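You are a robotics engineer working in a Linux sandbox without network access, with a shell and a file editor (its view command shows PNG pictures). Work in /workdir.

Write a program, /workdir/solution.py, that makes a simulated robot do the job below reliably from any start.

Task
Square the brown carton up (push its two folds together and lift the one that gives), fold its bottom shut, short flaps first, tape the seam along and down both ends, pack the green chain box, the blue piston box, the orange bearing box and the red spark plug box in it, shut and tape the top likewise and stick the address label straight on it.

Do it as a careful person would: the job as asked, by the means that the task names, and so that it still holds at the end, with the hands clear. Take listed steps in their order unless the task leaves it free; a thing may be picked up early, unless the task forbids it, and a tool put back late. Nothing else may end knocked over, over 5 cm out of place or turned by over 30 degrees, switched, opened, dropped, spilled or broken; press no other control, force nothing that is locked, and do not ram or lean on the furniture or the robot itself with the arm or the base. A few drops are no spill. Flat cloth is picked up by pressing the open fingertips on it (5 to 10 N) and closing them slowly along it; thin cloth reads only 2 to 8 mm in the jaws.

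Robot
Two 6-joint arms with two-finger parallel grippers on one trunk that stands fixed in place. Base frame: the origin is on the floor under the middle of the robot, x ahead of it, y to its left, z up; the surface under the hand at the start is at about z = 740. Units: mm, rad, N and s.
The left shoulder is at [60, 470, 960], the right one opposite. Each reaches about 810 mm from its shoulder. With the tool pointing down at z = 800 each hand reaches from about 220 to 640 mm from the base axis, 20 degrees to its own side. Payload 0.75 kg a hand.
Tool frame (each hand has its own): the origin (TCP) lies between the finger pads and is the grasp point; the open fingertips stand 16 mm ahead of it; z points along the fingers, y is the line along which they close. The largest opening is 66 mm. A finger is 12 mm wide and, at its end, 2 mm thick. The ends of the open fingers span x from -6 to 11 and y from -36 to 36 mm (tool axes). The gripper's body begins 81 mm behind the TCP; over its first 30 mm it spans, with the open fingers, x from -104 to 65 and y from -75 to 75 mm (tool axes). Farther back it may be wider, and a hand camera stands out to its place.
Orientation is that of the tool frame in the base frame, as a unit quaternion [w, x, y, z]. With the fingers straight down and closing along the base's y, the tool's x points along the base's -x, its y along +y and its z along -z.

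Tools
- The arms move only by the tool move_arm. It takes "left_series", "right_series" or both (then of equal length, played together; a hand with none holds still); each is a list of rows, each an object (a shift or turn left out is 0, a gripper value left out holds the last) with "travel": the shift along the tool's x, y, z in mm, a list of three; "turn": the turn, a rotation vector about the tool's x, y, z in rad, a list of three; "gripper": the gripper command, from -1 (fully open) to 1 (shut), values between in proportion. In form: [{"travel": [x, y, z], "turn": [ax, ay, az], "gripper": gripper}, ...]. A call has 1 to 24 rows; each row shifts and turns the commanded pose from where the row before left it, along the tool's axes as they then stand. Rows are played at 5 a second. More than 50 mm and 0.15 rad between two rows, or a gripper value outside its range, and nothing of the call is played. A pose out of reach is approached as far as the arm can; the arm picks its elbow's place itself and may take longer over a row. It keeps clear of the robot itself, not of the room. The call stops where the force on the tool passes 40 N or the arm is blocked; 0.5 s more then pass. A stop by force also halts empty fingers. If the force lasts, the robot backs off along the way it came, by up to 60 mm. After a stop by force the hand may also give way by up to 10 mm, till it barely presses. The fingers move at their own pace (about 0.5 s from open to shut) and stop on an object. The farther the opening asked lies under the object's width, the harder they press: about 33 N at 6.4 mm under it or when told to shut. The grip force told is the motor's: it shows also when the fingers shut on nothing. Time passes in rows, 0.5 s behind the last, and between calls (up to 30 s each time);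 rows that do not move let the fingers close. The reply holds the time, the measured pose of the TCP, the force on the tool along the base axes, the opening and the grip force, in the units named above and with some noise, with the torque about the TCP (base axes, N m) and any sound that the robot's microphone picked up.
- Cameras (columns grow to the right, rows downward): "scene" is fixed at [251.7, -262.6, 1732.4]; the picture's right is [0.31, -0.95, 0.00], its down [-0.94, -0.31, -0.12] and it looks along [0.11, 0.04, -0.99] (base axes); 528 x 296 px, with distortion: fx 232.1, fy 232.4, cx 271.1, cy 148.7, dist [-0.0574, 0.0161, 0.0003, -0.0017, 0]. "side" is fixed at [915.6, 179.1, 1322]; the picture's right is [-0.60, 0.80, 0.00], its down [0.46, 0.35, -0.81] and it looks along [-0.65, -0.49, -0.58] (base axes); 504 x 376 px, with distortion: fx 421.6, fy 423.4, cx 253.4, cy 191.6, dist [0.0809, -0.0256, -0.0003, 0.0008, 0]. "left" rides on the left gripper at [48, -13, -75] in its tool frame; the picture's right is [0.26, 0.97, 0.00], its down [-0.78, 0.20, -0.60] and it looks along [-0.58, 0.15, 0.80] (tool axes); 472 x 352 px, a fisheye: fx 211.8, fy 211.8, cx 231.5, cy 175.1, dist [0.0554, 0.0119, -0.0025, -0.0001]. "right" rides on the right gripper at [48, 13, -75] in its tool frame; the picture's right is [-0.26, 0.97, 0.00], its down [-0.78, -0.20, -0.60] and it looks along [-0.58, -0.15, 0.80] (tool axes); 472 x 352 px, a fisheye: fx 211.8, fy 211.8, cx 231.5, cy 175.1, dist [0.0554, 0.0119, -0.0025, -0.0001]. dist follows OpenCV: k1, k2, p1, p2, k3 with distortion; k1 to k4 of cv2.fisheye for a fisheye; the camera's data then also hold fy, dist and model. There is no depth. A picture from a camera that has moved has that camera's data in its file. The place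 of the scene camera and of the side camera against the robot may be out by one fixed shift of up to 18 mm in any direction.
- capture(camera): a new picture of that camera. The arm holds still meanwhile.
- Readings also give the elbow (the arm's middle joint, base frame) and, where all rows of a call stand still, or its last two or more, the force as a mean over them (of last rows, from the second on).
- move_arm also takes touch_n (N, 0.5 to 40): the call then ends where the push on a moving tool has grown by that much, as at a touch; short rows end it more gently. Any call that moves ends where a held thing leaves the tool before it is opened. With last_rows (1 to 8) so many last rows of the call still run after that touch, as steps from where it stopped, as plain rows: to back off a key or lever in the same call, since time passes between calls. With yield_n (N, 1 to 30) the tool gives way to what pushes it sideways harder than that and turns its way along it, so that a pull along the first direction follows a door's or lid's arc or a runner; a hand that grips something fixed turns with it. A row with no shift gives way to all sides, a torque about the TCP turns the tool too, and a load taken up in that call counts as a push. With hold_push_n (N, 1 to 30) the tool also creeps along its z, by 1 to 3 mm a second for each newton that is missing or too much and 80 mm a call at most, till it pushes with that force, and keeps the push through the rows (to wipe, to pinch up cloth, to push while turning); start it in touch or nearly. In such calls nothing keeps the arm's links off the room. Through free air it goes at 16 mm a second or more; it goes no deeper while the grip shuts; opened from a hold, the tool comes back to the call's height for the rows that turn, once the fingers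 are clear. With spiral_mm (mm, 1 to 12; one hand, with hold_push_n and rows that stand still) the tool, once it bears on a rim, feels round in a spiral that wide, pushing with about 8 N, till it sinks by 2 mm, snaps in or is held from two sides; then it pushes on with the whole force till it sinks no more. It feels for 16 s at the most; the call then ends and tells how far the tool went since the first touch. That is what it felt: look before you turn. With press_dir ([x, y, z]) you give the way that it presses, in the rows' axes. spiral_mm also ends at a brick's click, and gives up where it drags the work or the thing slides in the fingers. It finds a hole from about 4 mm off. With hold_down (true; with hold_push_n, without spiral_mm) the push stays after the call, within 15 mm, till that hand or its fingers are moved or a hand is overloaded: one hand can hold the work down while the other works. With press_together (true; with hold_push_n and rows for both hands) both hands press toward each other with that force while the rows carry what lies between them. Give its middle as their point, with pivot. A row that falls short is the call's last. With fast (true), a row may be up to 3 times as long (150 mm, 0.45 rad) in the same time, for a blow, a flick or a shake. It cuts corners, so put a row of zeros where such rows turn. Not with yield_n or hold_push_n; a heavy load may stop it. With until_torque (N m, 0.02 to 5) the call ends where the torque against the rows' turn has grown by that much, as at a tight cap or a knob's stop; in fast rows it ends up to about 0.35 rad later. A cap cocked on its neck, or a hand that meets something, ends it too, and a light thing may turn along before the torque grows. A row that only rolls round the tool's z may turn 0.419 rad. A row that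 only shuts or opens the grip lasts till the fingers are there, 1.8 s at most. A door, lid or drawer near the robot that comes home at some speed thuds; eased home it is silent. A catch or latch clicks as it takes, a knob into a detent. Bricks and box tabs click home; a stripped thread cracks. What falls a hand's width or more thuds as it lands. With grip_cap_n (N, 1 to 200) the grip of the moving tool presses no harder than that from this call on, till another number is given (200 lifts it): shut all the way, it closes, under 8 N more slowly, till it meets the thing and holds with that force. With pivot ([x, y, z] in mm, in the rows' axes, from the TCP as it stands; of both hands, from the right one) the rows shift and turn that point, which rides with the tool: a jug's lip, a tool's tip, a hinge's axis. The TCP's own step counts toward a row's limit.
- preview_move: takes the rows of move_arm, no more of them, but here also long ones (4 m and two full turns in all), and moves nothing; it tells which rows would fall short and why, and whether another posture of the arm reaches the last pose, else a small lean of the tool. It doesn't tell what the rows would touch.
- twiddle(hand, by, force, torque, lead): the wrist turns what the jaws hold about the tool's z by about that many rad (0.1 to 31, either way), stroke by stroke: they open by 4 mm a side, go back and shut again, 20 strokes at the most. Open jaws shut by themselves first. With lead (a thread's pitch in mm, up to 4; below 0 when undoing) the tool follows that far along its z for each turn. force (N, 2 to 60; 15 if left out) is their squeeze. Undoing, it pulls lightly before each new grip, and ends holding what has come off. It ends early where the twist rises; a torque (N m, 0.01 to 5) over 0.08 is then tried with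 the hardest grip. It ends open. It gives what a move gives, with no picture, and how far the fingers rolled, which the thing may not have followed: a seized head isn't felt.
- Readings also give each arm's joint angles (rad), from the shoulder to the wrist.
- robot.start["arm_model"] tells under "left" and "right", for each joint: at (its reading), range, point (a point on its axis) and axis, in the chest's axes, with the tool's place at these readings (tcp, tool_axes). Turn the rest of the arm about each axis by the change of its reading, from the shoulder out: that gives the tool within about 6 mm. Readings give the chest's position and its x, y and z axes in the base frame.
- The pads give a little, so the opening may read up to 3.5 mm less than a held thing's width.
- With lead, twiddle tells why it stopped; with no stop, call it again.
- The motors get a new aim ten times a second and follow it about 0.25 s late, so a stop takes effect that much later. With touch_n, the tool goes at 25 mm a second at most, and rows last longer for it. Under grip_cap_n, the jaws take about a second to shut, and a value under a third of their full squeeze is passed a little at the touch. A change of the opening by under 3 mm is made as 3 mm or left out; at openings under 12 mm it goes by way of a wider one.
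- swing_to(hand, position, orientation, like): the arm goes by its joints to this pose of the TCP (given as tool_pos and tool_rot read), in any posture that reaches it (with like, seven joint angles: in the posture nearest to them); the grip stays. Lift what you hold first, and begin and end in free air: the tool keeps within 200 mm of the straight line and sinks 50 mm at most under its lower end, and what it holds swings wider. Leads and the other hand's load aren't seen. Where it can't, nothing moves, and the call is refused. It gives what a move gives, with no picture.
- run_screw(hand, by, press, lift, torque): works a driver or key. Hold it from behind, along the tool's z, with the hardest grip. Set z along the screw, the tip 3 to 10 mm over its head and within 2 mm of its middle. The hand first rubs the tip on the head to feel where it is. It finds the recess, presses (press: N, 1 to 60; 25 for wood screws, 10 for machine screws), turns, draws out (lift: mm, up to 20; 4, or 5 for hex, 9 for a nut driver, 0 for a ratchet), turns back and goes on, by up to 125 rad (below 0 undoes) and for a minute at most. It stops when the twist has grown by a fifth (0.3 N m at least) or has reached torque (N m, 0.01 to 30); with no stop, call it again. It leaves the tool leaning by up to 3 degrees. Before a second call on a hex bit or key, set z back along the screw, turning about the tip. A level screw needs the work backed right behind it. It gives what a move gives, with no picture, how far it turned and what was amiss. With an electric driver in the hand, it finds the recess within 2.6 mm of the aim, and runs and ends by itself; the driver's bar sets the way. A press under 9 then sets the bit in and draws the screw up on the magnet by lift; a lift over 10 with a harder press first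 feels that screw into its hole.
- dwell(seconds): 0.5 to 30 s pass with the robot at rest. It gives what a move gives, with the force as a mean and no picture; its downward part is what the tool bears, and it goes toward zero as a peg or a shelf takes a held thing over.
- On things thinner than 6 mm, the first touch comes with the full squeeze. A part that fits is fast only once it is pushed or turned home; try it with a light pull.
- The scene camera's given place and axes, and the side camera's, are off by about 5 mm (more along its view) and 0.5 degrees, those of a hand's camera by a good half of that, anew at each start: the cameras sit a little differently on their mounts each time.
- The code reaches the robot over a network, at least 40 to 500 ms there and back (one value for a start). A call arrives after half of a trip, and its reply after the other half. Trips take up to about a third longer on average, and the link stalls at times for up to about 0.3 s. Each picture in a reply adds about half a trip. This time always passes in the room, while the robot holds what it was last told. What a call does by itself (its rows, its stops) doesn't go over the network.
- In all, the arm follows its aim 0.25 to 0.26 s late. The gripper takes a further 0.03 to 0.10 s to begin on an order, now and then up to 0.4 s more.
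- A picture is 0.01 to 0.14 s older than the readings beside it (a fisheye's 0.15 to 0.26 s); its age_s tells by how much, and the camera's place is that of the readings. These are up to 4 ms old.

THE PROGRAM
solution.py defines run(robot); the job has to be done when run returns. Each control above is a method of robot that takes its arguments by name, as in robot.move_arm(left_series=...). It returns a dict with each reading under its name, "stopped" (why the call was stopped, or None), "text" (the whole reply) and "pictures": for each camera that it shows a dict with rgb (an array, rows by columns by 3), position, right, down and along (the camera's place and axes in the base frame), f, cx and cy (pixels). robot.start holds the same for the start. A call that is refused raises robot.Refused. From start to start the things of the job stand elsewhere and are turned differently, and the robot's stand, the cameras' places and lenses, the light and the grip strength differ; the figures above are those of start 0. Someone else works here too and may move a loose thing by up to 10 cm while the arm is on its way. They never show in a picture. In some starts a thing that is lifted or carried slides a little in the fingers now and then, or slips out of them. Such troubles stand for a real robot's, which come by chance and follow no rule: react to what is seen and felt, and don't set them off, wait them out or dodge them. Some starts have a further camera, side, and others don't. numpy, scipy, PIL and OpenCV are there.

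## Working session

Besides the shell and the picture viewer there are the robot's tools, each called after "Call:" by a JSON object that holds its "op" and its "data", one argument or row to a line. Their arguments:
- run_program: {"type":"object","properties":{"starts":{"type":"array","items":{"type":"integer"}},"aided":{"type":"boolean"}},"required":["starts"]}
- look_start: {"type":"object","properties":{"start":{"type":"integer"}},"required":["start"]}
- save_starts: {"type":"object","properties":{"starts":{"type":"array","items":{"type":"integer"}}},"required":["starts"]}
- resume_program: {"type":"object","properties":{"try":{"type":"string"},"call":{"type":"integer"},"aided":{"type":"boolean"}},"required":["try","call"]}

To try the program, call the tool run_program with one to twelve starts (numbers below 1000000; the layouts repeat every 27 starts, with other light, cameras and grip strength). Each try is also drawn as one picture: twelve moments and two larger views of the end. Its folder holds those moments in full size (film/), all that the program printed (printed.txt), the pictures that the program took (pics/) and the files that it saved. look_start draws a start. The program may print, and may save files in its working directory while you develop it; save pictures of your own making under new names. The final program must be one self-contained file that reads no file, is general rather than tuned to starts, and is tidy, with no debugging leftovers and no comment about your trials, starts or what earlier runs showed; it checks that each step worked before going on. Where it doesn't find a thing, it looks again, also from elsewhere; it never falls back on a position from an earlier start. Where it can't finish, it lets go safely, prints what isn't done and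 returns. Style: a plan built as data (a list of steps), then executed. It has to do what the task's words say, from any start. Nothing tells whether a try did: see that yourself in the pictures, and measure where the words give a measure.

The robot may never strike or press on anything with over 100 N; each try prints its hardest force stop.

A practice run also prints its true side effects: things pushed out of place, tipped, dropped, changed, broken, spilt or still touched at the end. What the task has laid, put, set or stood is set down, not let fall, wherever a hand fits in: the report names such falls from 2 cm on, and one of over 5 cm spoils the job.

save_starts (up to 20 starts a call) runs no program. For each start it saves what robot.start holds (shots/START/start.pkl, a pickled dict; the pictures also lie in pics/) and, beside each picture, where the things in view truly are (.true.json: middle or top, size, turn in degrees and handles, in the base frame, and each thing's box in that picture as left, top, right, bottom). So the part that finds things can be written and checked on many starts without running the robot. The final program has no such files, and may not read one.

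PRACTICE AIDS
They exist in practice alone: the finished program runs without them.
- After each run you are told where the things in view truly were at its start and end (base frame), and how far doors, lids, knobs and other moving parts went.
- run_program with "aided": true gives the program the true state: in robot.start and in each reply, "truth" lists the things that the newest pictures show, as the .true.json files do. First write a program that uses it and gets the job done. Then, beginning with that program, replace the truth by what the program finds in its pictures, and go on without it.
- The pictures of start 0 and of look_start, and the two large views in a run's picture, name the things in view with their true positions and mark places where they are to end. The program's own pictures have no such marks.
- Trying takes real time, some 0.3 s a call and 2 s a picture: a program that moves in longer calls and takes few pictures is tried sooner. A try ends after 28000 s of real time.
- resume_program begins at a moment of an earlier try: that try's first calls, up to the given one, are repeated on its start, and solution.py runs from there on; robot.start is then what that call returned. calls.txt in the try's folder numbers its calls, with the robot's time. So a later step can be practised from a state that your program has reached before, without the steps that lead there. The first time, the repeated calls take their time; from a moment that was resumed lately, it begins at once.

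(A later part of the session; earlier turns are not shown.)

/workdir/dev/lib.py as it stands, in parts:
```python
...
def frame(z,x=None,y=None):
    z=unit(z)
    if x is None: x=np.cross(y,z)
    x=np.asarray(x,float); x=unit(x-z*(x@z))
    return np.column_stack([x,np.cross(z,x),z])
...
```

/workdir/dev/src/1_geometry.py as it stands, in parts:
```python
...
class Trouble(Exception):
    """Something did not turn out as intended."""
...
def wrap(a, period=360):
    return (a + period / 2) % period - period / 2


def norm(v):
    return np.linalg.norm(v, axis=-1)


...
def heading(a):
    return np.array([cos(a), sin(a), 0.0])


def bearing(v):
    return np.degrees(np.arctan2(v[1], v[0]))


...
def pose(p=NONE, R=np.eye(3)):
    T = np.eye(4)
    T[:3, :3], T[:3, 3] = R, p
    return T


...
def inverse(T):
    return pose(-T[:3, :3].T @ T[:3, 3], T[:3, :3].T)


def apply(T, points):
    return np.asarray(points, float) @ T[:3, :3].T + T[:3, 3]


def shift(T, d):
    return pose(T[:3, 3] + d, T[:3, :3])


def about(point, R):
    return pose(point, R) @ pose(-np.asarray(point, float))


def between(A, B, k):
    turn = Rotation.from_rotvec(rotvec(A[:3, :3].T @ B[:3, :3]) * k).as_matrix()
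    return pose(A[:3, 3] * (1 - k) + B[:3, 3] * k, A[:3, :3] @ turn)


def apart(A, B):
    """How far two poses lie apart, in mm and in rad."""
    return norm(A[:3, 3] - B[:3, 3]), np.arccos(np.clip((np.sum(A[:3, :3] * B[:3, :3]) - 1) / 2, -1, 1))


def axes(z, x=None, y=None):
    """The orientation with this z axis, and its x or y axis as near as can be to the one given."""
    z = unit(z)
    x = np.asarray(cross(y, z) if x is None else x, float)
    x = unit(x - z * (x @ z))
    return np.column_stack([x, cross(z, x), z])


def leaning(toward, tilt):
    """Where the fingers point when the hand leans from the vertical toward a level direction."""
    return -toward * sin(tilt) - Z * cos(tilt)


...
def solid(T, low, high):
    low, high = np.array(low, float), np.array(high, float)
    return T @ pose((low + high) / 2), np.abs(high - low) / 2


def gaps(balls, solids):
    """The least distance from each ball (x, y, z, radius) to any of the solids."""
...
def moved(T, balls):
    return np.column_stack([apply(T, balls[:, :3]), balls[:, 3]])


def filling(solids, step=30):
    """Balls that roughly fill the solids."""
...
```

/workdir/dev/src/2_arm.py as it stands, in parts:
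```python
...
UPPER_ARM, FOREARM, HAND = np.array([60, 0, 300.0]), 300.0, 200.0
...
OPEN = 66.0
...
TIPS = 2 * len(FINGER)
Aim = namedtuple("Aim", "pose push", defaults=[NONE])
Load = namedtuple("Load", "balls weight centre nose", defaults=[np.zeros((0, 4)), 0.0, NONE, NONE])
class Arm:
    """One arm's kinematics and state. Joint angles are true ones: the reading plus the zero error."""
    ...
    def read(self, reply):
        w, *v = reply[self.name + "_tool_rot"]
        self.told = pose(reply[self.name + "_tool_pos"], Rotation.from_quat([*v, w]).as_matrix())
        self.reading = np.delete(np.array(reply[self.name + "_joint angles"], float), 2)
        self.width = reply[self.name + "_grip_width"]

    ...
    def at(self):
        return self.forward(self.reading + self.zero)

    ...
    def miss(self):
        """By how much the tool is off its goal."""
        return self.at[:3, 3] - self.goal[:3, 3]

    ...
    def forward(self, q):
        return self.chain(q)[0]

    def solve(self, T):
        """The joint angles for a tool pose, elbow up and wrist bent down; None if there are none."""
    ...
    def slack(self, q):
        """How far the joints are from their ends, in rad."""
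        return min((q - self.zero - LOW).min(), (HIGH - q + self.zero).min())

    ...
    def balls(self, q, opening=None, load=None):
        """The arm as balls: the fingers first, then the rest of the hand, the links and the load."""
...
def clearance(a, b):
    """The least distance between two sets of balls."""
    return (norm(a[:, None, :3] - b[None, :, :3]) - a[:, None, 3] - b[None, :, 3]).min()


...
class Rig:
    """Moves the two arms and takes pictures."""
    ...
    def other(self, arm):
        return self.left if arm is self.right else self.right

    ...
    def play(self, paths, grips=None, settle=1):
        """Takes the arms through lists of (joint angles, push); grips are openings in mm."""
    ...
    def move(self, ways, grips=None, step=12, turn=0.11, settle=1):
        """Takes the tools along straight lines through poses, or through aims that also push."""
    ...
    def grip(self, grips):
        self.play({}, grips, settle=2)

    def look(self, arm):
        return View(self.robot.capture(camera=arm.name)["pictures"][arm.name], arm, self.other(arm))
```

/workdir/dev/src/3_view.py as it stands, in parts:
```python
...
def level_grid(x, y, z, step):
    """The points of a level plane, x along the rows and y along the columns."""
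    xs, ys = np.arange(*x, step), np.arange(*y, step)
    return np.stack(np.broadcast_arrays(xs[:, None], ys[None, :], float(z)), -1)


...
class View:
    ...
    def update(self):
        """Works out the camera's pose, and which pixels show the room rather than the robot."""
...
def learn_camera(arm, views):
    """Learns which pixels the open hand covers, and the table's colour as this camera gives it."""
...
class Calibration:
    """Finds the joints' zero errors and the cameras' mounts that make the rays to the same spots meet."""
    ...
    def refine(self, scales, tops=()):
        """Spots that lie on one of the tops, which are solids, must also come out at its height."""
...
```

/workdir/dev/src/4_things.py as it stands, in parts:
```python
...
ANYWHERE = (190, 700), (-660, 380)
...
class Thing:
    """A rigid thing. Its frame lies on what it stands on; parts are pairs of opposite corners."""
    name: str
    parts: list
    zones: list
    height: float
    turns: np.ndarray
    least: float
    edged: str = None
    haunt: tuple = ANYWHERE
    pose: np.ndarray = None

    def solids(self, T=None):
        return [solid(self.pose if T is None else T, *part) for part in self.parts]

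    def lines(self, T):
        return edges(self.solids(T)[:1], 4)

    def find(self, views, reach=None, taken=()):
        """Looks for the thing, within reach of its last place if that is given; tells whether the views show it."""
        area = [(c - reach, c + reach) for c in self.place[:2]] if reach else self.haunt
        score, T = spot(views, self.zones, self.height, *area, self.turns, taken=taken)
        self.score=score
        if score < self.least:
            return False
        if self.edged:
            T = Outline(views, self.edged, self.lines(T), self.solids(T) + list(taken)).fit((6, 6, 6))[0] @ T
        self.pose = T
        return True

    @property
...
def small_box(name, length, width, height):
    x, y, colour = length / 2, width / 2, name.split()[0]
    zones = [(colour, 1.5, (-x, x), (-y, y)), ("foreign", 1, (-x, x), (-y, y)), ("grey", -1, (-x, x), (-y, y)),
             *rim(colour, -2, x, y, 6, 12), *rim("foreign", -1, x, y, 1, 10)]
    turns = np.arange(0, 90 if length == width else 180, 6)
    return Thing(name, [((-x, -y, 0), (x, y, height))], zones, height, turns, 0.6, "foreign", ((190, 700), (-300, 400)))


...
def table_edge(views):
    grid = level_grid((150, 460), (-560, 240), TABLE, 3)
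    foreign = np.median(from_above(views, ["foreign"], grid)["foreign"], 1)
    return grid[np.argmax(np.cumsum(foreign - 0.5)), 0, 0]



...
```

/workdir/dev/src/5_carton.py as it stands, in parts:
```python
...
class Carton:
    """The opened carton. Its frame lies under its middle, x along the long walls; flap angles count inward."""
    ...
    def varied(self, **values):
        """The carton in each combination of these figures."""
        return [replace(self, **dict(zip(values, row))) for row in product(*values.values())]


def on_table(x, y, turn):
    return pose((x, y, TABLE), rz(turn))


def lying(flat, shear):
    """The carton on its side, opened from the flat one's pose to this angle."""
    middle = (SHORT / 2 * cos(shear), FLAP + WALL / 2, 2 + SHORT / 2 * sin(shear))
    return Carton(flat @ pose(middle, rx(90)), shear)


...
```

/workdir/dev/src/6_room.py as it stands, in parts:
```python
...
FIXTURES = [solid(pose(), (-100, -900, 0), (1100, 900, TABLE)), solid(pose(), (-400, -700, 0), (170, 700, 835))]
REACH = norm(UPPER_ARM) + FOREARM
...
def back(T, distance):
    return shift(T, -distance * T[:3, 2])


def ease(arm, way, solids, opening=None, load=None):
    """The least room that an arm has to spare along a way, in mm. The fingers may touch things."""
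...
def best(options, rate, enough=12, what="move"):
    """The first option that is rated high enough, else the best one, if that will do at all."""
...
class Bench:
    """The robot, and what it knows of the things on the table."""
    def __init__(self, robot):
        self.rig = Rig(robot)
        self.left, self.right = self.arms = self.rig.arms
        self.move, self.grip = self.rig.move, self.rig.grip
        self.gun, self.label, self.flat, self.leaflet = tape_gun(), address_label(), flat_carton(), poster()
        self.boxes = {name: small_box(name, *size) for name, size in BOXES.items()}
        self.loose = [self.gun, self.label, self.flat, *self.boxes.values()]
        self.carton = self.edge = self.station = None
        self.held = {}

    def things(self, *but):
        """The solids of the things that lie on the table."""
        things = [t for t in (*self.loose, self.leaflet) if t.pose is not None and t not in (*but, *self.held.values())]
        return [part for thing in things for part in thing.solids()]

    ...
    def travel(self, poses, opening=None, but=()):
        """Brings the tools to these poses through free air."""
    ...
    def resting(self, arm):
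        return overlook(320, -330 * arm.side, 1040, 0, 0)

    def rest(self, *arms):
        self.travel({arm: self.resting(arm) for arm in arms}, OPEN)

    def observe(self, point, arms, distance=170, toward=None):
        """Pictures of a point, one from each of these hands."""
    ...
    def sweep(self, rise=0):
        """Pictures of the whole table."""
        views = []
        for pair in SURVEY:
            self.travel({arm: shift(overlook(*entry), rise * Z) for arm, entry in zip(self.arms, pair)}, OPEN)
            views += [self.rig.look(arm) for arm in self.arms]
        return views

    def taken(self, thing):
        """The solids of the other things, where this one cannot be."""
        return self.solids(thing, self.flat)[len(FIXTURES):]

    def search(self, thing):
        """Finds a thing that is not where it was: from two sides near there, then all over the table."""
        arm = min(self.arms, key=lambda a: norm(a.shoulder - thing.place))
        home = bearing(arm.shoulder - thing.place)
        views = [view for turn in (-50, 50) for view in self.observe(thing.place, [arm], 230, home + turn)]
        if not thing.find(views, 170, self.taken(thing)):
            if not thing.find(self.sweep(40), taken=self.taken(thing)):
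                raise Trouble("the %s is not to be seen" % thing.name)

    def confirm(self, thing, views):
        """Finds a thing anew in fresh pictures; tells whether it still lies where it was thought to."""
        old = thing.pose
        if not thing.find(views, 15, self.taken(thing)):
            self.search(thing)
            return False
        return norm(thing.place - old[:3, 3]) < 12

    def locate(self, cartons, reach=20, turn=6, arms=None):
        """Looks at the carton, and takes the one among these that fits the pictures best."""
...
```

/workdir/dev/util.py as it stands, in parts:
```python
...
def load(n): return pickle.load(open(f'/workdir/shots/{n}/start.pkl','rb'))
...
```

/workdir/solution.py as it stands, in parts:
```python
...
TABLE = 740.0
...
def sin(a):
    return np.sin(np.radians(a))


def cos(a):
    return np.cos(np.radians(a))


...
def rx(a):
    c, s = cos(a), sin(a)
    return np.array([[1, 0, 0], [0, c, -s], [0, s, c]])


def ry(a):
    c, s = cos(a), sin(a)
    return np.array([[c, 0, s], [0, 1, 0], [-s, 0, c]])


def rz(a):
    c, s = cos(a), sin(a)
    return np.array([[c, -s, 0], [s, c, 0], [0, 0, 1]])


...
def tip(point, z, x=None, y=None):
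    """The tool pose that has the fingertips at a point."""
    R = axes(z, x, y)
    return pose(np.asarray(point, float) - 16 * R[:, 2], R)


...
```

```bash
cd /workdir/dev && python3 - <<'E'
p='src/4_things.py'; s=open(p).read()
s=s.replace('''        self.pose = T
        return True
''','''        if reach and self.period:
            T = T @ pose(R=rz(self.period * round((self.turn - bearing(T[:3, 0])) / self.period)))
        self.pose = T
        return True
''')
s=s.replace('''    haunt: tuple = ANYWHERE
''','''    haunt: tuple = ANYWHERE
    period: int = 0
''')
s=s.replace('''    turns = np.arange(0, 90 if length == width else 180, 6)
    return Thing(name, [((-x, -y, 0), (x, y, height))], zones, height, turns, 0.6, "foreign", ((190, 700), (-300, 400)))''','''    period = 90 if length == width else 180
    return Thing(name, [((-x, -y, 0), (x, y, height))], zones, height, np.arange(0, period, 6), 0.6, "foreign",
                 ((190, 700), (-300, 400)), period)''')
s=s.replace("\n\n\n\nBOXES","\n\n\nBOXES")
open(p,'w').write(s)
p='src/2_arm.py'; s=open(p).read()
s=s.replace('''        self.play({}, grips, settle=2)
''','''        self.play({}, grips, settle=2)
        for arm in grips:
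            arm.opening = arm.width

    def slide(self, offsets, **manner):
        """Shifts the tools and ends their push."""
        self.move({arm: shift(arm.goal, offset) for arm, offset in offsets.items()}, **manner)
''')
open(p,'w').write(s)
p='src/6_room.py'; s=open(p).read()
s=s.replace("self.move, self.grip = self.rig.move, self.rig.grip","self.move, self.slide, self.grip = self.rig.move, self.rig.slide, self.rig.grip")
open(p,'w').write(s)
E
cat > src/7_steps.py <<'E'
# ---------------------------------------------------------------- steps: finding things and handling boxes

def require(condition, complaint):
    if not condition:
        raise Trouble(complaint)


def level(T):
    """The pose on the table that lies under this one."""
    return on_table(*T[:2, 3], bearing(T[:3, 0]))


def survey(bench):
    """Calibrates both arms on pictures of the table, and finds everything on it."""
    views = bench.sweep()
    for arm in bench.arms:
        learn_camera(arm, views)
    calibration = Calibration(bench.arms, views)
    calibration.refine((12, 6, 3, 1.5))
    for thing in bench.loose:
        thing.find(views, taken=bench.taken(thing))
    calibration.refine((3, 2, 1.5, 1), [thing.solids()[0] for thing in bench.loose[1:] if thing.pose is not None])
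    for arm in bench.arms:
        arm.aim = arm.reading + arm.zero
    bench.edge = table_edge(views)
    if not bench.leaflet.find(views):
        bench.leaflet.pose = on_table(bench.edge + 390, -140, 0)
    lost = [t for t in bench.loose if t.pose is None or not t.find(views, 15, bench.taken(t))]
    if lost:
        views = bench.sweep(50)
        for thing in lost:
            require(thing.find(views, taken=bench.taken(thing)), "the %s is not to be seen" % thing.name)
    x = max(385, bench.edge + 100)
    bench.station = on_table(x, -110 + 0.3 * (x - 385), 150)


def approach(bench, arm, thing, hold, distance):
    """Brings the open hand before a thing and makes sure of its place. hold() is the tool's pose in its frame."""
    for _ in range(4):
        grasp = hold()
        bench.travel({arm: back(thing.pose @ grasp, distance)}, OPEN)
        if bench.confirm(thing, [bench.rig.look(arm)]):
            return grasp
    raise Trouble("the %s does not stay in its place" % thing.name)


def holds(box, tilt, offset=0):
    """The ways to take a box from above, in its frame; its middle lies by the offset along the tool's x."""
    height = box.parts[0][1][2]
    for turn, sense in product(range(0, 360, box.period), (1, -1) if tilt else (1,)):
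        toward = heading(turn)
        yield tip((max(5, height - 26) + tilt / 10) * Z - offset * toward, leaning(toward, tilt), x=sense * toward)


def width_of(box):
    return 2 * box.parts[0][1][1]


def jaws_for(box):
    return min(OPEN, width_of(box) + 22)


def room_to_take(bench, arm, box, T, distance=105):
    """How much room an arm has to take a box, or to leave it, with its tool at T."""
    room = ease(arm, [back(T, distance), T], bench.solids(box), jaws_for(box))
    if room < 0:
        return room
    fingers = gaps(arm.balls(arm.solve(T), jaws_for(box))[:TIPS], bench.solids(box)[1:]).min()
    return min(room, 3 * fingers + 6)


def pick(bench, arm, box, hold):
    """Takes a box off the table, and returns the tool's pose in its frame."""
    grasp = approach(bench, arm, box, hold, 105)
    T = box.pose @ grasp
    bench.move({arm: back(T, 45)}, {arm: jaws_for(box)}, step=20, settle=0)
    bench.move({arm: T}, step=9)
    bench.grip({arm: 0})
    require(abs(arm.width - width_of(box)) < 5, "the hand did not get the " + box.name)
    bench.held[arm], arm.load = box, Load(filling(box.solids(inverse(grasp)), 14))
    rise = arm.miss[2]
    bench.slide({arm: 45 * Z - 15 * T[:3, 2]})
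    require(abs(arm.width - width_of(box)) < 5, "the %s slipped out of the hand" % box.name)
    return shift(grasp, np.clip(rise, -3, 6) * Z)


def release(bench, arm, opening):
    bench.grip({arm: opening})
    arm.load = Load()
    bench.held.pop(arm, None)


def relay(bench, box, spots, suits):
    """Moves a box, with whichever hand can, to the first of the spots where it suits."""
    def plan(arms):
        takes = [(arm, tilt, hold) for tilt in (0, 20, 32, 42) for arm in arms for hold in holds(box, tilt)
                 if room_to_take(bench, arm, box, box.pose @ hold) > 6]
        for spot in spots:
            if gaps(np.array([*spot, TABLE + 15, 0]), bench.solids(box)[1:]) < box.parts[0][1][0] + 25:
                continue
            for (arm, tilt, hold), swing in product(takes, (0, -30, 30)):
                lean = bearing(-hold[:3, 2] if tilt else hold[:3, 0])
                place = on_table(*spot, bearing(arm.shoulder - [*spot, 0]) + swing - lean)
                if room_to_take(bench, arm, box, place @ hold, 70) > 10 and suits(place):
                    return arm, hold, place
        raise Trouble("there is no place for the " + box.name)

    arm = plan(bench.arms)[0]
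    hold = pick(bench, arm, box, lambda: plan([arm])[1])
    place = plan([arm])[2]
    bench.travel({arm: shift(place @ hold, 45 * Z)})
    bench.move({arm: place @ hold}, step=9)
    require(abs(arm.width - width_of(box)) < 5, "the %s slipped out of the hand" % box.name)
    box.pose = level(arm.at @ inverse(hold))
    release(bench, arm, jaws_for(box))
    bench.move({arm: back(arm.goal, 70)}, step=18, settle=0)


def table_spots(bench, near):
    grid = level_grid((max(bench.edge + 45, 240), 600), (-330, 220), 0, 20).reshape(-1, 3)[:, :2]
    return grid[np.argsort(norm(grid - near[:2]))]


def first_stand(bench):
    """Where the carton is stood up: the frame at the left end of its front wall."""
    return on_table(bench.station[0, 3] - 60, bench.station[1, 3] + 65, -90)


def clear_station(bench):
    """Moves boxes aside that lie where the carton is to stand."""
    zones = [solid(bench.station, (-LONG / 2, -SHORT / 2, -50), (LONG / 2, SHORT / 2, 99)),
             solid(first_stand(bench), (0, 0, -50), (310, SHORT, 99))]
    for box in bench.boxes.values():
        def room(T):
            return gaps(filling(box.solids(T), 8), zones).min()
        if room(box.pose) < 15:
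            relay(bench, box, table_spots(bench, box.place + 40 * Y), lambda T: room(T) > 28)


# ---------------------------------------------------------------- steps: squaring the carton up

def at_fold(flat, side, x, z, tilt, force=0, down=0):
    """Open fingertips against a fold of the flat carton; side is 1 for the fold that gives and -1 for the other."""
    outward = side * flat[:3, 0]
    T = tip(apply(flat, (x, 0, z)), leaning(outward, tilt), x=outward)
    return Aim(shift(T, 4 * T[:3, 0]), -force * outward - down * Z)


def squeezing(flat, sinks=(0, 0)):
    """The legs of both hands' ways that push the folds together and lift the one that gives."""
    def leg(z, tilt, x, height, force):
        return at_fold(flat, -1, -100, z + sinks[0], tilt, force), at_fold(flat, 1, x, height + sinks[1], 20, force)

    def arc(angle, tilt, force):
        return leg(2 + tilt / 12, tilt, 100 + 140 * cos(angle), 140 * sin(angle) - 4, force)
    return [[leg(3, 20, 240, 8, 0)], [leg(3, 20, 240, 8, 20)], [leg(3, 20, 240, 21, 20), leg(3, 20, 237, 40, 20)],
            [arc(22, 20, 18), arc(30, 20, 15), arc(40, 20, 12)],
            [arc(50, 32, 7), arc(60, 45, 5), arc(75, 45, 5), arc(90, 45, 5)],
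            [leg(6, 45, 150, 135, 0), leg(6, 45, 190, 135, 0)]]


def hooking(flat, shear=43):
    """The right hand's way under the upper bottom flap of the lying carton, and on up with it."""
    def hand(y, z, slope):
        T = pose((140 * cos(shear) + 5, y, z), axes(Y * cos(slope) - Z * sin(slope), x=X))
        return flat @ T
    top = 140 * sin(shear) + 2
    hook = [hand(-166, top + 36, 42), hand(-166, top + 2, 42), hand(-130, top + 2, 42)]
    return hook, [hand(-100, top + 40, 42), hand(-76, top + 66, 42)], [hand(-44, 262, 42), hand(-10, 272, 90)]


def workable(bench, flat):
    """The least room that the hands have for squaring the carton and standing it up, if it lies so."""
    middle, near = apply(flat, (70, 0, 0))[0], apply(flat, [(-110, 0, 0), (250, 0, 0)])[:, 0].min()
    if min(middle - 60, near - 42) < bench.edge:
        return -99
    solids, legs = bench.solids(bench.flat), sum(squeezing(flat), [])
    rates = [lambda: ease(bench.left, [legs[0][0], legs[1][0], legs[-1][0]], solids, OPEN),
             lambda: ease(bench.right, [legs[i][1] for i in (0, 1, 3, 10)], solids, OPEN),
             lambda: ease(bench.right, sum(hooking(flat), []), solids, OPEN),
             lambda: gaps(filling(bench.flat.solids(flat), 20), solids[1:]).min() + 4,
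             lambda: min(gaps(arm.balls(arm.solve(aim.pose), OPEN)[:TIPS], solids[1:]).min() - 6
                         for arm, aim in zip(bench.arms, legs[0]))]
    least = 99
    for rate in rates:
        least = min(least, rate())
        if least < 0:
            break
    return least


def drag_course(bench):
    """The poses through which the flat carton is best dragged to where it can be worked on."""
    start, outline = bench.flat.pose, filling(bench.flat.solids(pose()), 20)
    outline = outline[(np.abs(outline[:, :2] - (70, 0)) > (160, 110)).any(1)]
    middle, solids = apply(start, (70, 0, 0)), bench.solids(bench.flat)[1:]
    queue, done = [(0, (0, 0, 0), [])], set()
    while queue and len(done) < 4000:
        cost, node, course = heapq.heappop(queue)
        if node in done:
            continue
        done.add(node)
        T = shift(about(middle, rz(8 * node[2])) @ start, (20 * node[0], 20 * node[1], 0))
        if workable(bench, T) > 10:
            return [bench_pose for _, bench_pose in course] + [T]
        cost += 8 * max(0, 8 - gaps(moved(T, outline), solids).min())
        for step in set(product((-1, 0, 1), repeat=3)):
            following = tuple(np.add(node, step))
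            if following not in done:
                heapq.heappush(queue, (cost + 20 * norm(np.array(step)), following, course + [(node, T)]))
    raise Trouble("there is no place to square the carton up")


def find_flat(bench):
    views = bench.observe(apply(bench.flat.pose, (70, 0, 0)), bench.arms[::-1], 200)
    if not bench.flat.find(views, 130):
        bench.search(bench.flat)
    bench.flat.pose = settle_flat(views, bench.flat.pose)


def position_carton(bench):
    """Drags the flat carton under two fingertips until both hands can get at its folds."""
    arm, flat = bench.right, bench.flat
    for _ in range(5):
        find_flat(bench)
        if workable(bench, flat.pose) > 3:
            return
        course, solids = drag_course(bench), bench.solids(flat)
        presses = [tip((100, 0, 8), leaning(toward, tilt), x=sense * toward)
                   for tilt in (0, 15, 30) for toward in (X, -Y, -X, Y) for sense in (1, -1)]
        press = best(presses, lambda P: ease(arm, [T @ P for T in course], solids, OPEN), what="drag the carton")
        bench.travel({arm: shift(course[0] @ press, 35 * Z)}, OPEN)
        bench.move({arm: [course[0] @ press, Aim(course[0] @ press, -8 * Z)]})
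        bench.move({arm: [Aim(T @ press, -8 * Z) for T in course]}, step=9, turn=0.06)
        flat.pose = level(arm.at @ inverse(press))
        bench.slide({arm: 50 * Z})
    raise Trouble("the carton did not come to lie within reach")


def square_up(bench):
    """Pushes the two folds together and lifts the one that gives."""
    flat = bench.flat.pose

    def beside(z, down=0):
        return {arm: at_fold(flat, side, 70 + side * 182, z, 20, down=down) for arm, side in zip(bench.arms, (-1, 1))}
    bench.travel(beside(40), OPEN)
    bench.move(beside(0, 4), step=8)
    sinks = [np.clip(arm.miss[2], -7, 7) for arm in bench.arms]
    for number, leg in enumerate(squeezing(flat, sinks)):
        bench.move(dict(zip(bench.arms, map(list, zip(*leg)))), step=5 if number < 3 else 9)
        if number == 3:
            require(abs(bench.right.miss @ flat[:3, 0]) < 25, "the fold did not give")
    bench.slide({bench.left: 60 * Z - 40 * flat[:3, 0], bench.right: 50 * Z + 30 * flat[:3, 0]}, step=20, settle=0)
    bench.loose.remove(bench.flat)
    bench.locate([lying(flat, shear) for shear in (31, 37, 43, 49, 55)])


def stand_up(bench):
    """Lifts the lying carton by a bottom flap and stands it on its top flaps."""
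    arm, carton = bench.right, bench.carton
    flat = carton.pose @ inverse(lying(pose(), carton.shear).pose)
    hook, rise, lift = hooking(flat, carton.shear)
    bench.travel({arm: shift(hook[0], 30 * Z), bench.left: bench.resting(bench.left)}, OPEN)
    bench.move({arm: hook + rise}, step=13)
    bench.grip({arm: 0})
    bench.move({arm: lift[0]}, step=16)
    require(1 < arm.width < 5, "the hand did not get the flap")
    across = SHORT * heading(carton.shear)
    T = first_stand(bench) @ pose((LONG / 2 + 4, 0, 222) + across, axes(-Z, x=X))
    bench.move({arm: [lift[1], shift(T, 50 * Z), shift(T, 15 * Z)]}, step=20)
    bench.move({arm: shift(T, -4 * Z)}, step=6)
    require(1 < arm.width < 5, "the flap slipped out of the hand")
    bench.grip({arm: 40})
    bench.slide({arm: 70 * Z}, step=18, settle=0)
    standing = Carton(first_stand(bench) @ pose(LONG / 2 * X + across / 2))
    bench.locate(standing.varied(shear=(33, 38, 43, 48, 53)), 28)


def overfold_walls(bench):
    """Holds the long flaps, and bends the carton past square so that its creases stay square."""
    left, right = bench.arms
    carton = bench.carton
    corner = carton.pose @ pose(-LONG / 2 * X - SHORT / 2 * heading(carton.shear))

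    def hands(shear, rise):
        points = [(45, 0, 0), (LONG - 45, 0, 0) + SHORT * heading(shear)]
        return {arm: corner @ pose(point + (224 + rise) * Z, axes(leaning(side * X, 35), x=-side * X))
                for arm, point, side in zip(bench.arms, np.array(points), (-1, 1))}

    def course(*stages):
        return {arm: [hands(*stage)[arm] for stage in stages] for arm in bench.arms}
    bench.travel(hands(carton.shear, 60), 44)
    bench.move(hands(carton.shear, 0))
    bench.grip({left: 0, right: 0})
    require(all(1 < arm.width < 6 for arm in bench.arms), "the hands did not get the flaps")
    bench.move(course((carton.shear, 32), *[(shear, 32) for shear in (60, 75, 90, 105, 120, 135, 151)]), step=18)
    require(all(1 < arm.width < 6 for arm in bench.arms), "a flap slipped out of the hand")
    bench.move(course(*[(shear, 32) for shear in (140, 125, 110, 90)], (90, 0)), step=16)
    bench.grip({left: 30, right: 30})
    bench.slide({left: 55 * Z, right: 55 * Z}, step=18, settle=0)
    square = Carton(corner @ pose((LONG / 2, SHORT / 2, 0)))
    bench.locate(square.varied(shear=(66, 76, 84, 90, 96)))
    require(bench.carton.shear > 70, "the carton sprang back")


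def carry_to_station(bench):
    arm, carton = bench.right, bench.carton
    target = replace(carton, pose=bench.station @ pose(R=rz(180)))

    def course(sense):
        grasp = pose(51 * Z, axes(-Z, x=sense * X))
        start, end = carton.hinges()[0] @ grasp, target.hinges()[0] @ grasp
        return [shift(start, 60 * Z), start] + [shift(between(start, end, k), 20 * Z) for k in (0, 0.5, 1)] + [end]
    way = best([course(-1), course(1)], lambda way: ease(arm, way, bench.solids(carton)))
    bench.travel({arm: way[0], bench.left: bench.resting(bench.left)}, 40)
    bench.move({arm: way[1]})
    bench.grip({arm: 0})
    require(1 < arm.width < 6, "the hand did not get the flap")
    bench.move({arm: way[2:]}, step=14)
    bench.grip({arm: 30})
    bench.slide({arm: 65 * Z}, step=18, settle=0)
    bench.locate(replace(carton, pose=bench.station).varied(shear=(80, 85, 90)))


# ---------------------------------------------------------------- steps: folding flaps

# A stroke is a list of legs. A leg's rows give: the flap's angle, the fingertips' distance from the hinge and
# from the flap's outer face, the tilts of the left and the right hand, and the force on the flap.
SPREADING = [[(0, 100, -40, 42, 20, 0)],
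             [(0, 50, -36, 40, 20, 0), (-20, 52, -18, 38, 20, -3), (-40, 52, -8, 32, 20, -5),
              (-60, 52, -4, 30, 20, -7), (-78, 52, -2, 30, 20, -7)],
             [(-60, 52, -4, 30, 20, 0), (-40, 52, -8, 32, 20, 0), (-20, 55, -22, 38, 20, 0), (0, 100, -20, 42, 20, 0)]]
TUCKING = [[(0, 100, 35, 25, -15, 0)],
           [(0, 58, 35, 25, -8, 0), (0, 58, 10, 25, 0, 0), (25, 56, 8, 25, 0, 4), (50, 54, 6, 22, 0, 4),
            (75, 50, 4, 20, 0, 6), (100, 46, 2, 15, 0, 6), (120, 46, 2, 12, 0, 6), (140, 48, 2, 10, 0, 6),
            (158, 48, 2, 8, 0, 6)],
           [(140, 48, 6, 10, 0, 0), (120, 46, 6, 12, 0, 0), (100, 46, 6, 15, 0, 0), (75, 50, 8, 20, 0, 0),
            (20, 110, 0, 25, -5, 0)]]
SHUTTING = [[(-45, 110, 5, 42, 30, 0)],
            [(-62, 85, 5, 40, 30, 0), (-62, 70, 0, 40, 30, 0), (-30, 56, 10, 40, 30, 3), (0, 56, 8, 40, 30, 3),
             (25, 56, 8, 40, 30, 6), (50, 56, 6, 40, 30, 6), (70, 56, 4, 40, 30, 9), (90, 54, 3, 40, 30, 9)],
            [(60, 50, 8, 40, 30, 0), (30, 56, 25, 40, 30, 0), (0, 100, 25, 40, 30, 0)]]


def stroke(bench, legs, long):
    """Folds two opposite flaps at once, one with each hand, so that their forces cancel."""
    hinges = bench.carton.hinges()[0 if long else 1::2]

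    def ways(leg):
        aims = {}
        for number, (arm, hinge) in enumerate(zip(bench.arms, hinges)):
            toward = rz(32 if long and arm is bench.left else 0) @ -hinge[:3, 1]
            flaps = [(hinge @ pose(R=rx(-row[0])), row) for row in leg]
            aims[arm] = [Aim(tip(apply(flap, (0, -row[2], row[1])), leaning(toward, row[3 + number]), x=-toward),
                             row[5] * flap[:3, 1]) for flap, row in flaps]
        return aims
    bench.travel(ways(legs[0]), 0 if long else 60)
    bench.move(ways(legs[1]), step=11)
    misses = [norm(arm.miss) for arm in bench.arms]
    bench.move(ways(legs[2]), step=16, settle=0)
    return max(misses)


def spread_long_flaps(bench):
    stroke(bench, SPREADING, long=True)
    bench.locate(bench.carton.varied(long=(-5, -25, -40, -48, -56)))
    require(bench.carton.long < -20, "the long flaps did not stay open")


def fold_short_flaps(bench):
    stroke(bench, TUCKING, long=False)
    bench.locate(replace(bench.carton, shear=88).varied(short=(20, 60, 80, 90, 100)))
    require(bench.carton.short > 70, "the short flaps did not stay down")


def fold_long_flaps(bench):
    stroke(bench, SHUTTING, long=True)
    bench.locate(replace(bench.carton, shear=90).varied(long=(10, 35, 45, 52, 60)))
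    require(bench.carton.long > 30, "the long flaps did not fold over")


# ---------------------------------------------------------------- steps: taping

GUN_GRASP = pose((-52, -18, 29), axes(-Z, x=X))
GUN_HANGING = pose((-65.4, -20.3, 25.3), ry(-57) @ axes(-Z, x=X))  # the tool, once the handle rests on the palm
ROLLER = np.array([141.5, -50.5, 29])

# The roller's course: its place along the seam and over the rim, the gun's slope, and the push along and upward.
FAR_END = [[(-150, 10, 10, 0, 0)], [(-135, -55, -12, 0, 0), (-116, -55, -12, 0, 0), (-116, -55, -12, 8, 0)],
           [(-114, -40, -12, 8, 0), (-114, 6, -12, 8, 0)], [(-112, 24, -12, 5, 0)], [(-95, 20, -10, 3, -6)],
           [(-40, 18, 0, 3, -6), (30, 18, 0, 3, -6)]]
SEAM = [(60, 18, 25, 0, -5), (72, 18, 50, 0, -5), (80, 18, 72, 0, -5)]
NEAR_END = [[(104, 18, 72, 0, -4), (120, 14, 74, 0, 0)], [(116, 8, 74, -4, 0)], [(114, 8, 74, -9, 0)],
            [(114, -24, 74, -9, 0)]]
CUTTING = [[(114, -28, 55, -4, 0), (116, -35, 35, -4, 0), (130, -40, 25, 0, 0)],
           [(170, -30, 25, 0, 0), (185, 70, 20, 0, 0)]]


def take_gun(bench):
    arm, gun = bench.right, bench.gun
    T = gun.pose @ approach(bench, arm, gun, lambda: GUN_GRASP, 130)
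    bench.move({arm: [back(T, 50), gun.pose @ GUN_GRASP]}, step=14)
    bench.grip({arm: 0})
    require(17 < arm.width < 26, "the hand did not get the tape gun")
    held = inverse(GUN_HANGING)
    bench.held[arm] = gun
    arm.load = Load(filling(gun.solids(held)), 3.5, apply(held, (20, -5, 29)), apply(held, ROLLER))
    bench.slide({arm: 280 * Z}, step=15, settle=3)
    require(17 < arm.width < 26, "the tape gun slipped out of the hand")


def rolling(carton, rows):
    """The right hand's aims for rows of the roller's course."""
    aims = []
    for x, z, slope, along, upward in rows:
        handle = Z * cos(slope) + carton.along * sin(slope)
        R = axes(carton.across, x=-handle)
        aims.append(Aim(pose(carton.point(x, -8, z) - R @ ROLLER, R) @ GUN_HANGING, along * carton.along + upward * Z))
    return aims


def tape_seam(bench):
    """Runs the tape up the far end, along the seam and down the near end, while the left hand holds the carton."""
    left, right = bench.arms
    carton = bench.carton

    def on_seam(x, z, force=0):
        return Aim(tip(carton.point(x, 0, z), leaning(carton.along, 42), x=-carton.along), -force * Z)

    def aside(y, z, force=0):
        toward = rz(25) @ -carton.across
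        return Aim(tip(carton.point(-30, y, z), leaning(toward, 50), x=-toward), -force * Z)
    bench.travel({left: on_seam(70, 90)}, OPEN)
    bench.move({left: [on_seam(70, 50), on_seam(70, 25, 10)]}, step=10, settle=0)
    bench.move({left: on_seam(70, 8, 18)}, {left: 50}, step=6)
    require(left.miss[2] < 12, "the long flaps did not go down")
    bench.carton = carton = replace(carton, long=90, short=90)
    bench.travel({right: rolling(carton, FAR_END[0])})
    bench.rig.sounds.clear()
    for leg in FAR_END[1:]:
        bench.move({right: rolling(carton, leg)}, step=8)
    require("rip" in bench.rig.sounds, "the tape did not take")
    bench.move({left: on_seam(85, 35)}, step=10, settle=0)
    bench.slide({left: 20 * carton.along - 120 * carton.across}, grips={left: 0}, step=25, settle=0)
    bench.travel({left: aside(-100, 56)}, 0)
    bench.move({left: [aside(-50, 30), aside(-50, 6), aside(-50, 6, 15)]})
    bench.move({right: rolling(carton, SEAM)}, step=8)
    for leg in NEAR_END:
        bench.move({right: rolling(carton, leg)}, step=8)
    bench.rig.sounds.clear()
    for leg in CUTTING:
        bench.move({right: rolling(carton, leg)}, step=12)
    bench.move({left: aside(-85, 60)}, step=15, settle=0)
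    bench.rest(left)


def return_gun(bench):
    arm, gun = bench.right, bench.gun

    def lowering(k):
        return shift(gun.pose @ about((140, 0, 0), ry(35 * (1 - k))) @ between(GUN_HANGING, GUN_GRASP, k), 3 * k * Z)
    bench.travel({arm: shift(lowering(0), 110 * Z)})
    bench.move({arm: lowering(0)}, step=15)
    arm.load = Load()
    bench.move({arm: [lowering(k) for k in (0.25, 0.5, 0.75, 1)]})
    release(bench, arm, OPEN)
    bench.slide({arm: 130 * Z}, step=22)
    home = gun.pose
    bench.confirm(gun, [bench.rig.look(arm)])
    far, turn = apart(home, gun.pose)
    require(far < 35 and turn < 0.35, "the tape gun does not lie where it was")


# ---------------------------------------------------------------- steps: turning over, packing and labelling

def turn_over(bench):
    """Clamps the carton between a fingertip and two, lifts it and rolls it upright about the clamp."""
    left, right = bench.arms
    start = shift(bench.carton.pose, 106 * Z)
    high, end = shift(bench.station, 185 * Z) @ pose(R=rz(20)), shift(bench.station, 68 * Z)

    def hands(frame, roll, force=0, gap=0):
        across, toward = frame[:3, 1], heading(90)
        pivot = tip(apply(frame, (0, -74 - gap, 0)), leaning(toward, 55), x=toward)
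        Q, slope = ry(-roll), 30 * cos(roll)
        roller = frame @ tip((0, 74 + gap, 0), Q @ (-Y * cos(slope) - Z * sin(slope)), y=Q @ X)
        return Aim(pivot, force * across), Aim(roller, -force * across)

    def go(*stages, **manner):
        bench.move(dict(zip(bench.arms, map(list, zip(*[hands(*stage) for stage in stages])))), **manner)

    def clamped():
        span = apply(right.at, 16 * Z) - apply(left.at, 16 * Z)
        return abs(norm(span) - 148) < 14
    first = hands(shift(start, 15 * Z), 0, gap=45)
    left.opening = 0
    bench.travel({left: first[0]}, 0)
    bench.travel({right: first[1]}, 60)
    go((start, 0, 0, 20), (start, 0), (start, 0, 10), step=10, settle=2)
    go((shift(start, 60 * Z), 0, 10), (high, 0, 10), step=10)
    require(clamped(), "the hands did not get the carton between them")
    go(*[(high, roll, 10) for roll in range(15, 181, 15)], step=10)
    require(clamped(), "the carton slipped out from between the hands")
    go((shift(end, 50 * Z), 180, 10), (end, 180, 10), step=10)
    go((end, 180, 0), (shift(end, 10 * Z), 180, 0, 40), step=12, settle=0)
    bench.locate(Carton(bench.station, rim=ON_BOTTOM).varied(shear=(86, 90, 94)), 25, 8)


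def push_carton(bench, offset):
    """Pushes the open carton, from inside, to stand at an offset from the station."""
    arm = bench.right
    for _ in range(3):
        carton, target = bench.carton, shift(bench.station, offset)
        if norm(carton.pose[:3, 3] - target[:3, 3]) < 14 and apart(carton.pose, target)[1] < 0.12:
            return
        side = np.sign((target[:3, 3] - carton.pose[:3, 3]) @ carton.across)

        def course(sense):
            def hand(T, y, z):
                return T @ tip((0, side * y, z), leaning(-side * Y, 6), x=sense * Y)
            return [hand(carton.pose, 57, 175), hand(carton.pose, 57, 78), hand(carton.pose, 66, 78),
                    hand(target, 66, 78), hand(target, 57, 78), hand(target, 57, 175)]
        way = best([course(side), course(-side)], lambda way: ease(arm, way, bench.solids(carton), OPEN))
        bench.travel({arm: way[0]}, OPEN)
        bench.move({arm: way[1:3]}, step=14, settle=0)
        bench.move({arm: way[3:5]}, step=9)
        bench.move({arm: way[5]}, step=20, settle=0)
        bench.locate([replace(carton, pose=target)], 25, 8)
    raise Trouble("the carton did not go where it was pushed")


def pack(bench, name, turns, x, offset, floor):
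    """Sets a box into the carton, its middle at x, with the tool's x axis at one of these turns."""
    arm, box = bench.right, bench.boxes[name]

    def taking(T):
        options = list(holds(box, 0, offset))
        rates = [room_to_take(bench, arm, box, T @ hold) for hold in options]
        near = [abs(wrap(bearing((T @ hold)[:3, 0]) - bearing(arm.shoulder - T[:3, 3]))) for hold in options]
        return max(zip(rates, options, near), key=lambda option: min(option[0], 12) - option[2] / 100)[:2]

    def hold():
        room, grasp = taking(box.pose)
        require(room > 0, "the %s has come to lie out of reach" % name)
        return grasp
    if taking(box.pose)[0] < 8:
        relay(bench, box, table_spots(bench, bench.station[:3, 3] + 60 * Y), lambda T: taking(T)[0] > 14)
    height = pick(bench, arm, box, hold)[2, 3]
    carton = bench.carton
    options = [carton.pose @ pose((x, 0, floor + height + 3) - offset * heading(turn), axes(-Z, x=heading(turn)))
               for turn in turns]
    T = min((T for T in options if arm.solve(T) is not None), key=lambda T: np.abs(arm.solve(T) - arm.aim).sum())
    above = pose((*T[:2, 3], TABLE + 185 + height), T[:3, :3])
    bench.travel({arm: above})
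    bench.move({arm: T})
    require(abs(arm.width - width_of(box)) < 5, "the %s slipped out of the hand" % name)
    require(arm.miss[2] < 10, "the %s did not go down into its place" % name)
    release(bench, arm, width_of(box) + 10)
    bench.loose.remove(box)
    bench.move({arm: shift(above, -15 * Z)}, step=16, settle=0)


def stick_label(bench):
    """Draws the label off its feeder with the left hand and lays it on the carton, where the right presses it on."""
    left, right = bench.arms
    label = bench.label
    bench.locate([bench.carton], 25, 8)
    carton = bench.carton

    def pinch(slope, sense):
        return pose((-52, 0, 77), axes(X * cos(slope) - Z * sin(slope), y=sense * Z))

    def laying(sense, x, z):
        return pose(carton.point(x, 0, z), axes(-carton.along * cos(20) - Z * sin(20), y=sense * Z))

    def dab(x, z, force=0):
        return Aim(tip(carton.point(x, 0, z), leaning(-carton.along, 15), x=carton.along), -force * Z)

    def room(sense):
        T = label.pose @ pinch(30, sense)
        return min(ease(left, [back(T, 90), T], bench.solids(label), 24),
                   ease(left, [laying(sense, 50, 80), laying(sense, 50, 12)], bench.solids(carton), 0))
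    sense = best((1, -1), room, what="take the label")
    grasp = approach(bench, left, label, lambda: pinch(30, sense), 90)
    T, inward = label.pose @ grasp, label.pose[:3, 0]
    bench.move({left: shift(T, 3 * Z - 50 * inward)}, {left: 24}, step=15)
    bench.move({left: T}, step=10)
    bench.grip({left: 0})
    bench.move({left: [shift(T, 15 * Z - 30 * inward), shift(T, 75 * Z - 90 * inward), shift(T, 150 * Z - 90 * inward)]},
               step=8)
    bench.travel({left: laying(sense, 50, 86)})
    bench.move({left: laying(sense, 50, 12)}, step=8)
    bench.travel({right: dab(-35, 56)}, 45)
    bench.move({right: [dab(-35, 6), dab(-35, 6, 8)]}, step=10, settle=3)
    bench.grip({left: 12})
    bench.move({left: laying(sense, 90, 18)}, step=6, settle=0)
    bench.slide({left: 40 * carton.along + 80 * Z}, step=20, settle=0)
    bench.rest(left)
    for x in (-50, -15, 10, 30, 48):
        bench.move({right: [shift(right.goal, 14 * Z), dab(x, 20), dab(x, 6, 8)]}, step=10, settle=2)
    bench.slide({right: 60 * Z}, step=20, settle=0)


def clear_hands(bench):
    bench.rest(*bench.arms)


E
cat > src/8_plan.py <<'E'
# ---------------------------------------------------------------- the plan

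Step = namedtuple("Step", "what action arguments", defaults=[()])


def closing(side):
    return [Step("fold the %s short flaps" % side, fold_short_flaps),
            Step("fold the %s long flaps" % side, fold_long_flaps),
            Step("take the tape gun for the " + side, take_gun),
            Step("tape the %s seam" % side, tape_seam),
            Step("put the tape gun back after the " + side, return_gun)]


PLAN = [Step("find the things", survey),
        Step("clear a place to work", clear_station),
        Step("bring the flat carton within reach", position_carton),
        Step("square the carton up", square_up),
        Step("stand it on its top flaps", stand_up),
        Step("bend it past square", overfold_walls),
        Step("carry it to the work place", carry_to_station),
        Step("spread the bottom long flaps", spread_long_flaps),
        *closing("bottom"),
        Step("turn the carton upright", turn_over),
        Step("spread the top long flaps", spread_long_flaps),
        Step("push the carton aside", push_carton, [(-25, -150, 0)]),
        Step("pack the orange bearing box", pack, ["orange bearing box", [0], 43, 13, 8]),
        Step("pack the blue piston box", pack, ["blue piston box", [180], -14, -6, 8]),
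        Step("pack the green chain box", pack, ["green chain box", [90, 270], -3, 0, 50]),
        Step("pack the red spark plug box", pack, ["red spark plug box", [90, 270], -2, 0, 72]),
        Step("push the carton back", push_carton, [(0, 0, 0)]),
        *closing("top"),
        Step("stick the address label on", stick_label),
        Step("take the hands clear", clear_hands)]


def run(robot):
    bench = Bench(robot)
    for step in PLAN:
        step.action(bench, *step.arguments)
E
cat > dry2.py <<'E'
"""kinematic dry run of the whole plan on the 27 layouts"""
import glob,sys,time,util,traceback,pickle
exec(''.join(open(f).read() for f in sorted(glob.glob('/workdir/dev/src/*.py'))))
np.set_printoptions(suppress=True,precision=1,linewidth=200)
LAY=pickle.load(open('/workdir/dev/lay.pkl','rb'))
class R: pass
S={}
def send(self,tracks,grips):
    b=S['b']; S['rows']+=len(next(iter(tracks.values())))-1+4
    n=len(next(iter(tracks.values())))
    for i in range(1,n):
        B={a:a.balls(tracks[a][i][0] if a in tracks else a.aim) for a in self.arms}
        c=clearance(*B.values())
        if c<S['arms'][0]: S['arms']=(c,S['step'])
        for a in tracks:
            nl=len(a.load.balls); body=B[a][TIPS:len(B[a])-nl]
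            g=gaps(body,FIXTURES+b.things(b.flat)).min()
            if g<S['room'][0]: S['room']=(g,S['step'],a.name)
            r=REACH-norm(back(a.forward(tracks[a][i][0]),HAND)[:3,3]-a.shoulder); r=min(r,150*a.slack(tracks[a][i][0]),150*a.slack(tracks[a][i][3]))
            S['res'][S['step']+a.name[0]]=min(r,S['res'].get(S['step']+a.name[0],99))
    for a,t in tracks.items():
        a.aim,a.sense,a.push,a.order,a.command=t[-1]; a.reading=a.aim.copy()
        if a in grips:
            a.width=grips[a]
            if grips[a]==0:
                a.width=22 if 'gun' in S['step'] else 2.5
                for x in b.boxes.values():
                    if x in b.loose and norm(x.place-a.at[:3,3])<45: a.width=width_of(x)
    self.sounds.append('rip')
Rig.send=send; Rig.look=lambda s,a:None; Arm.learn=lambda s:None
Thing.find=lambda s,*a,**k:True
likeliest=lambda v,c,r,t:(c[len(c)//2],1)
settle_flat=lambda v,T:T
def survey(b):
    b.sweep(); L=S['L']
    for t in b.loose+[b.leaflet]: t.pose=L[t.name]
    b.edge=L['edge']; x=max(385,b.edge+100); b.station=on_table(x,-110+0.3*(x-385),150)
    if len(sys.argv)>2: b.station=eval(sys.argv[2])
_relay=relay
def relay(b,box,*a):
    p=box.place; _relay(b,box,*a); S['notes'].append('%s:%s>%s'%(S['step'][:4],box.name[0],box.place[:2].round().astype(int)))
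def one(n):
    r=R(); r.start=util.load(n); b=Bench(r); S.update(b=b,L=LAY[n],rows=0,arms=(99,),room=(99,),res={},notes=[]); t=time.time()
    for st in PLAN:
        S['step']=st.what; f=b.flat.pose
        try: (survey if st is PLAN[0] else st.action)(b,*st.arguments)
        except Trouble as e:
            S['notes'].append('FAIL %s: %s @%s'%(st.what,e,[x.lineno for x in traceback.extract_tb(e.__traceback__)][1:])); break
        if st.action is position_carton: S['notes'].append('flat %s %.0f>%s %.0f'%(f[:2,3].round(),bearing(f[:3,0]),b.flat.place[:2].round(),b.flat.turn))
    print(n,'e%d'%b.edge,'%ds/%.0fs'%(S['rows']/5,time.time()-t),'arms %.0f %s'%S['arms'],'| room %.0f %s %s'%S['room'],'|',{k:int(v) for k,v in S['res'].items() if v<8},*S['notes'],flush=True)
if __name__=='__main__':
    from multiprocessing import Pool
    Pool(2).map(one,eval(sys.argv[1]),1)
E
cat runs/048_start27/printed.txt 2>/dev/null | head -3; ls ../runs/048_start27
```

```text
calls.txt
dump.pkl
film
film.png
log.txt
pics
printed.txt
solution.py
```

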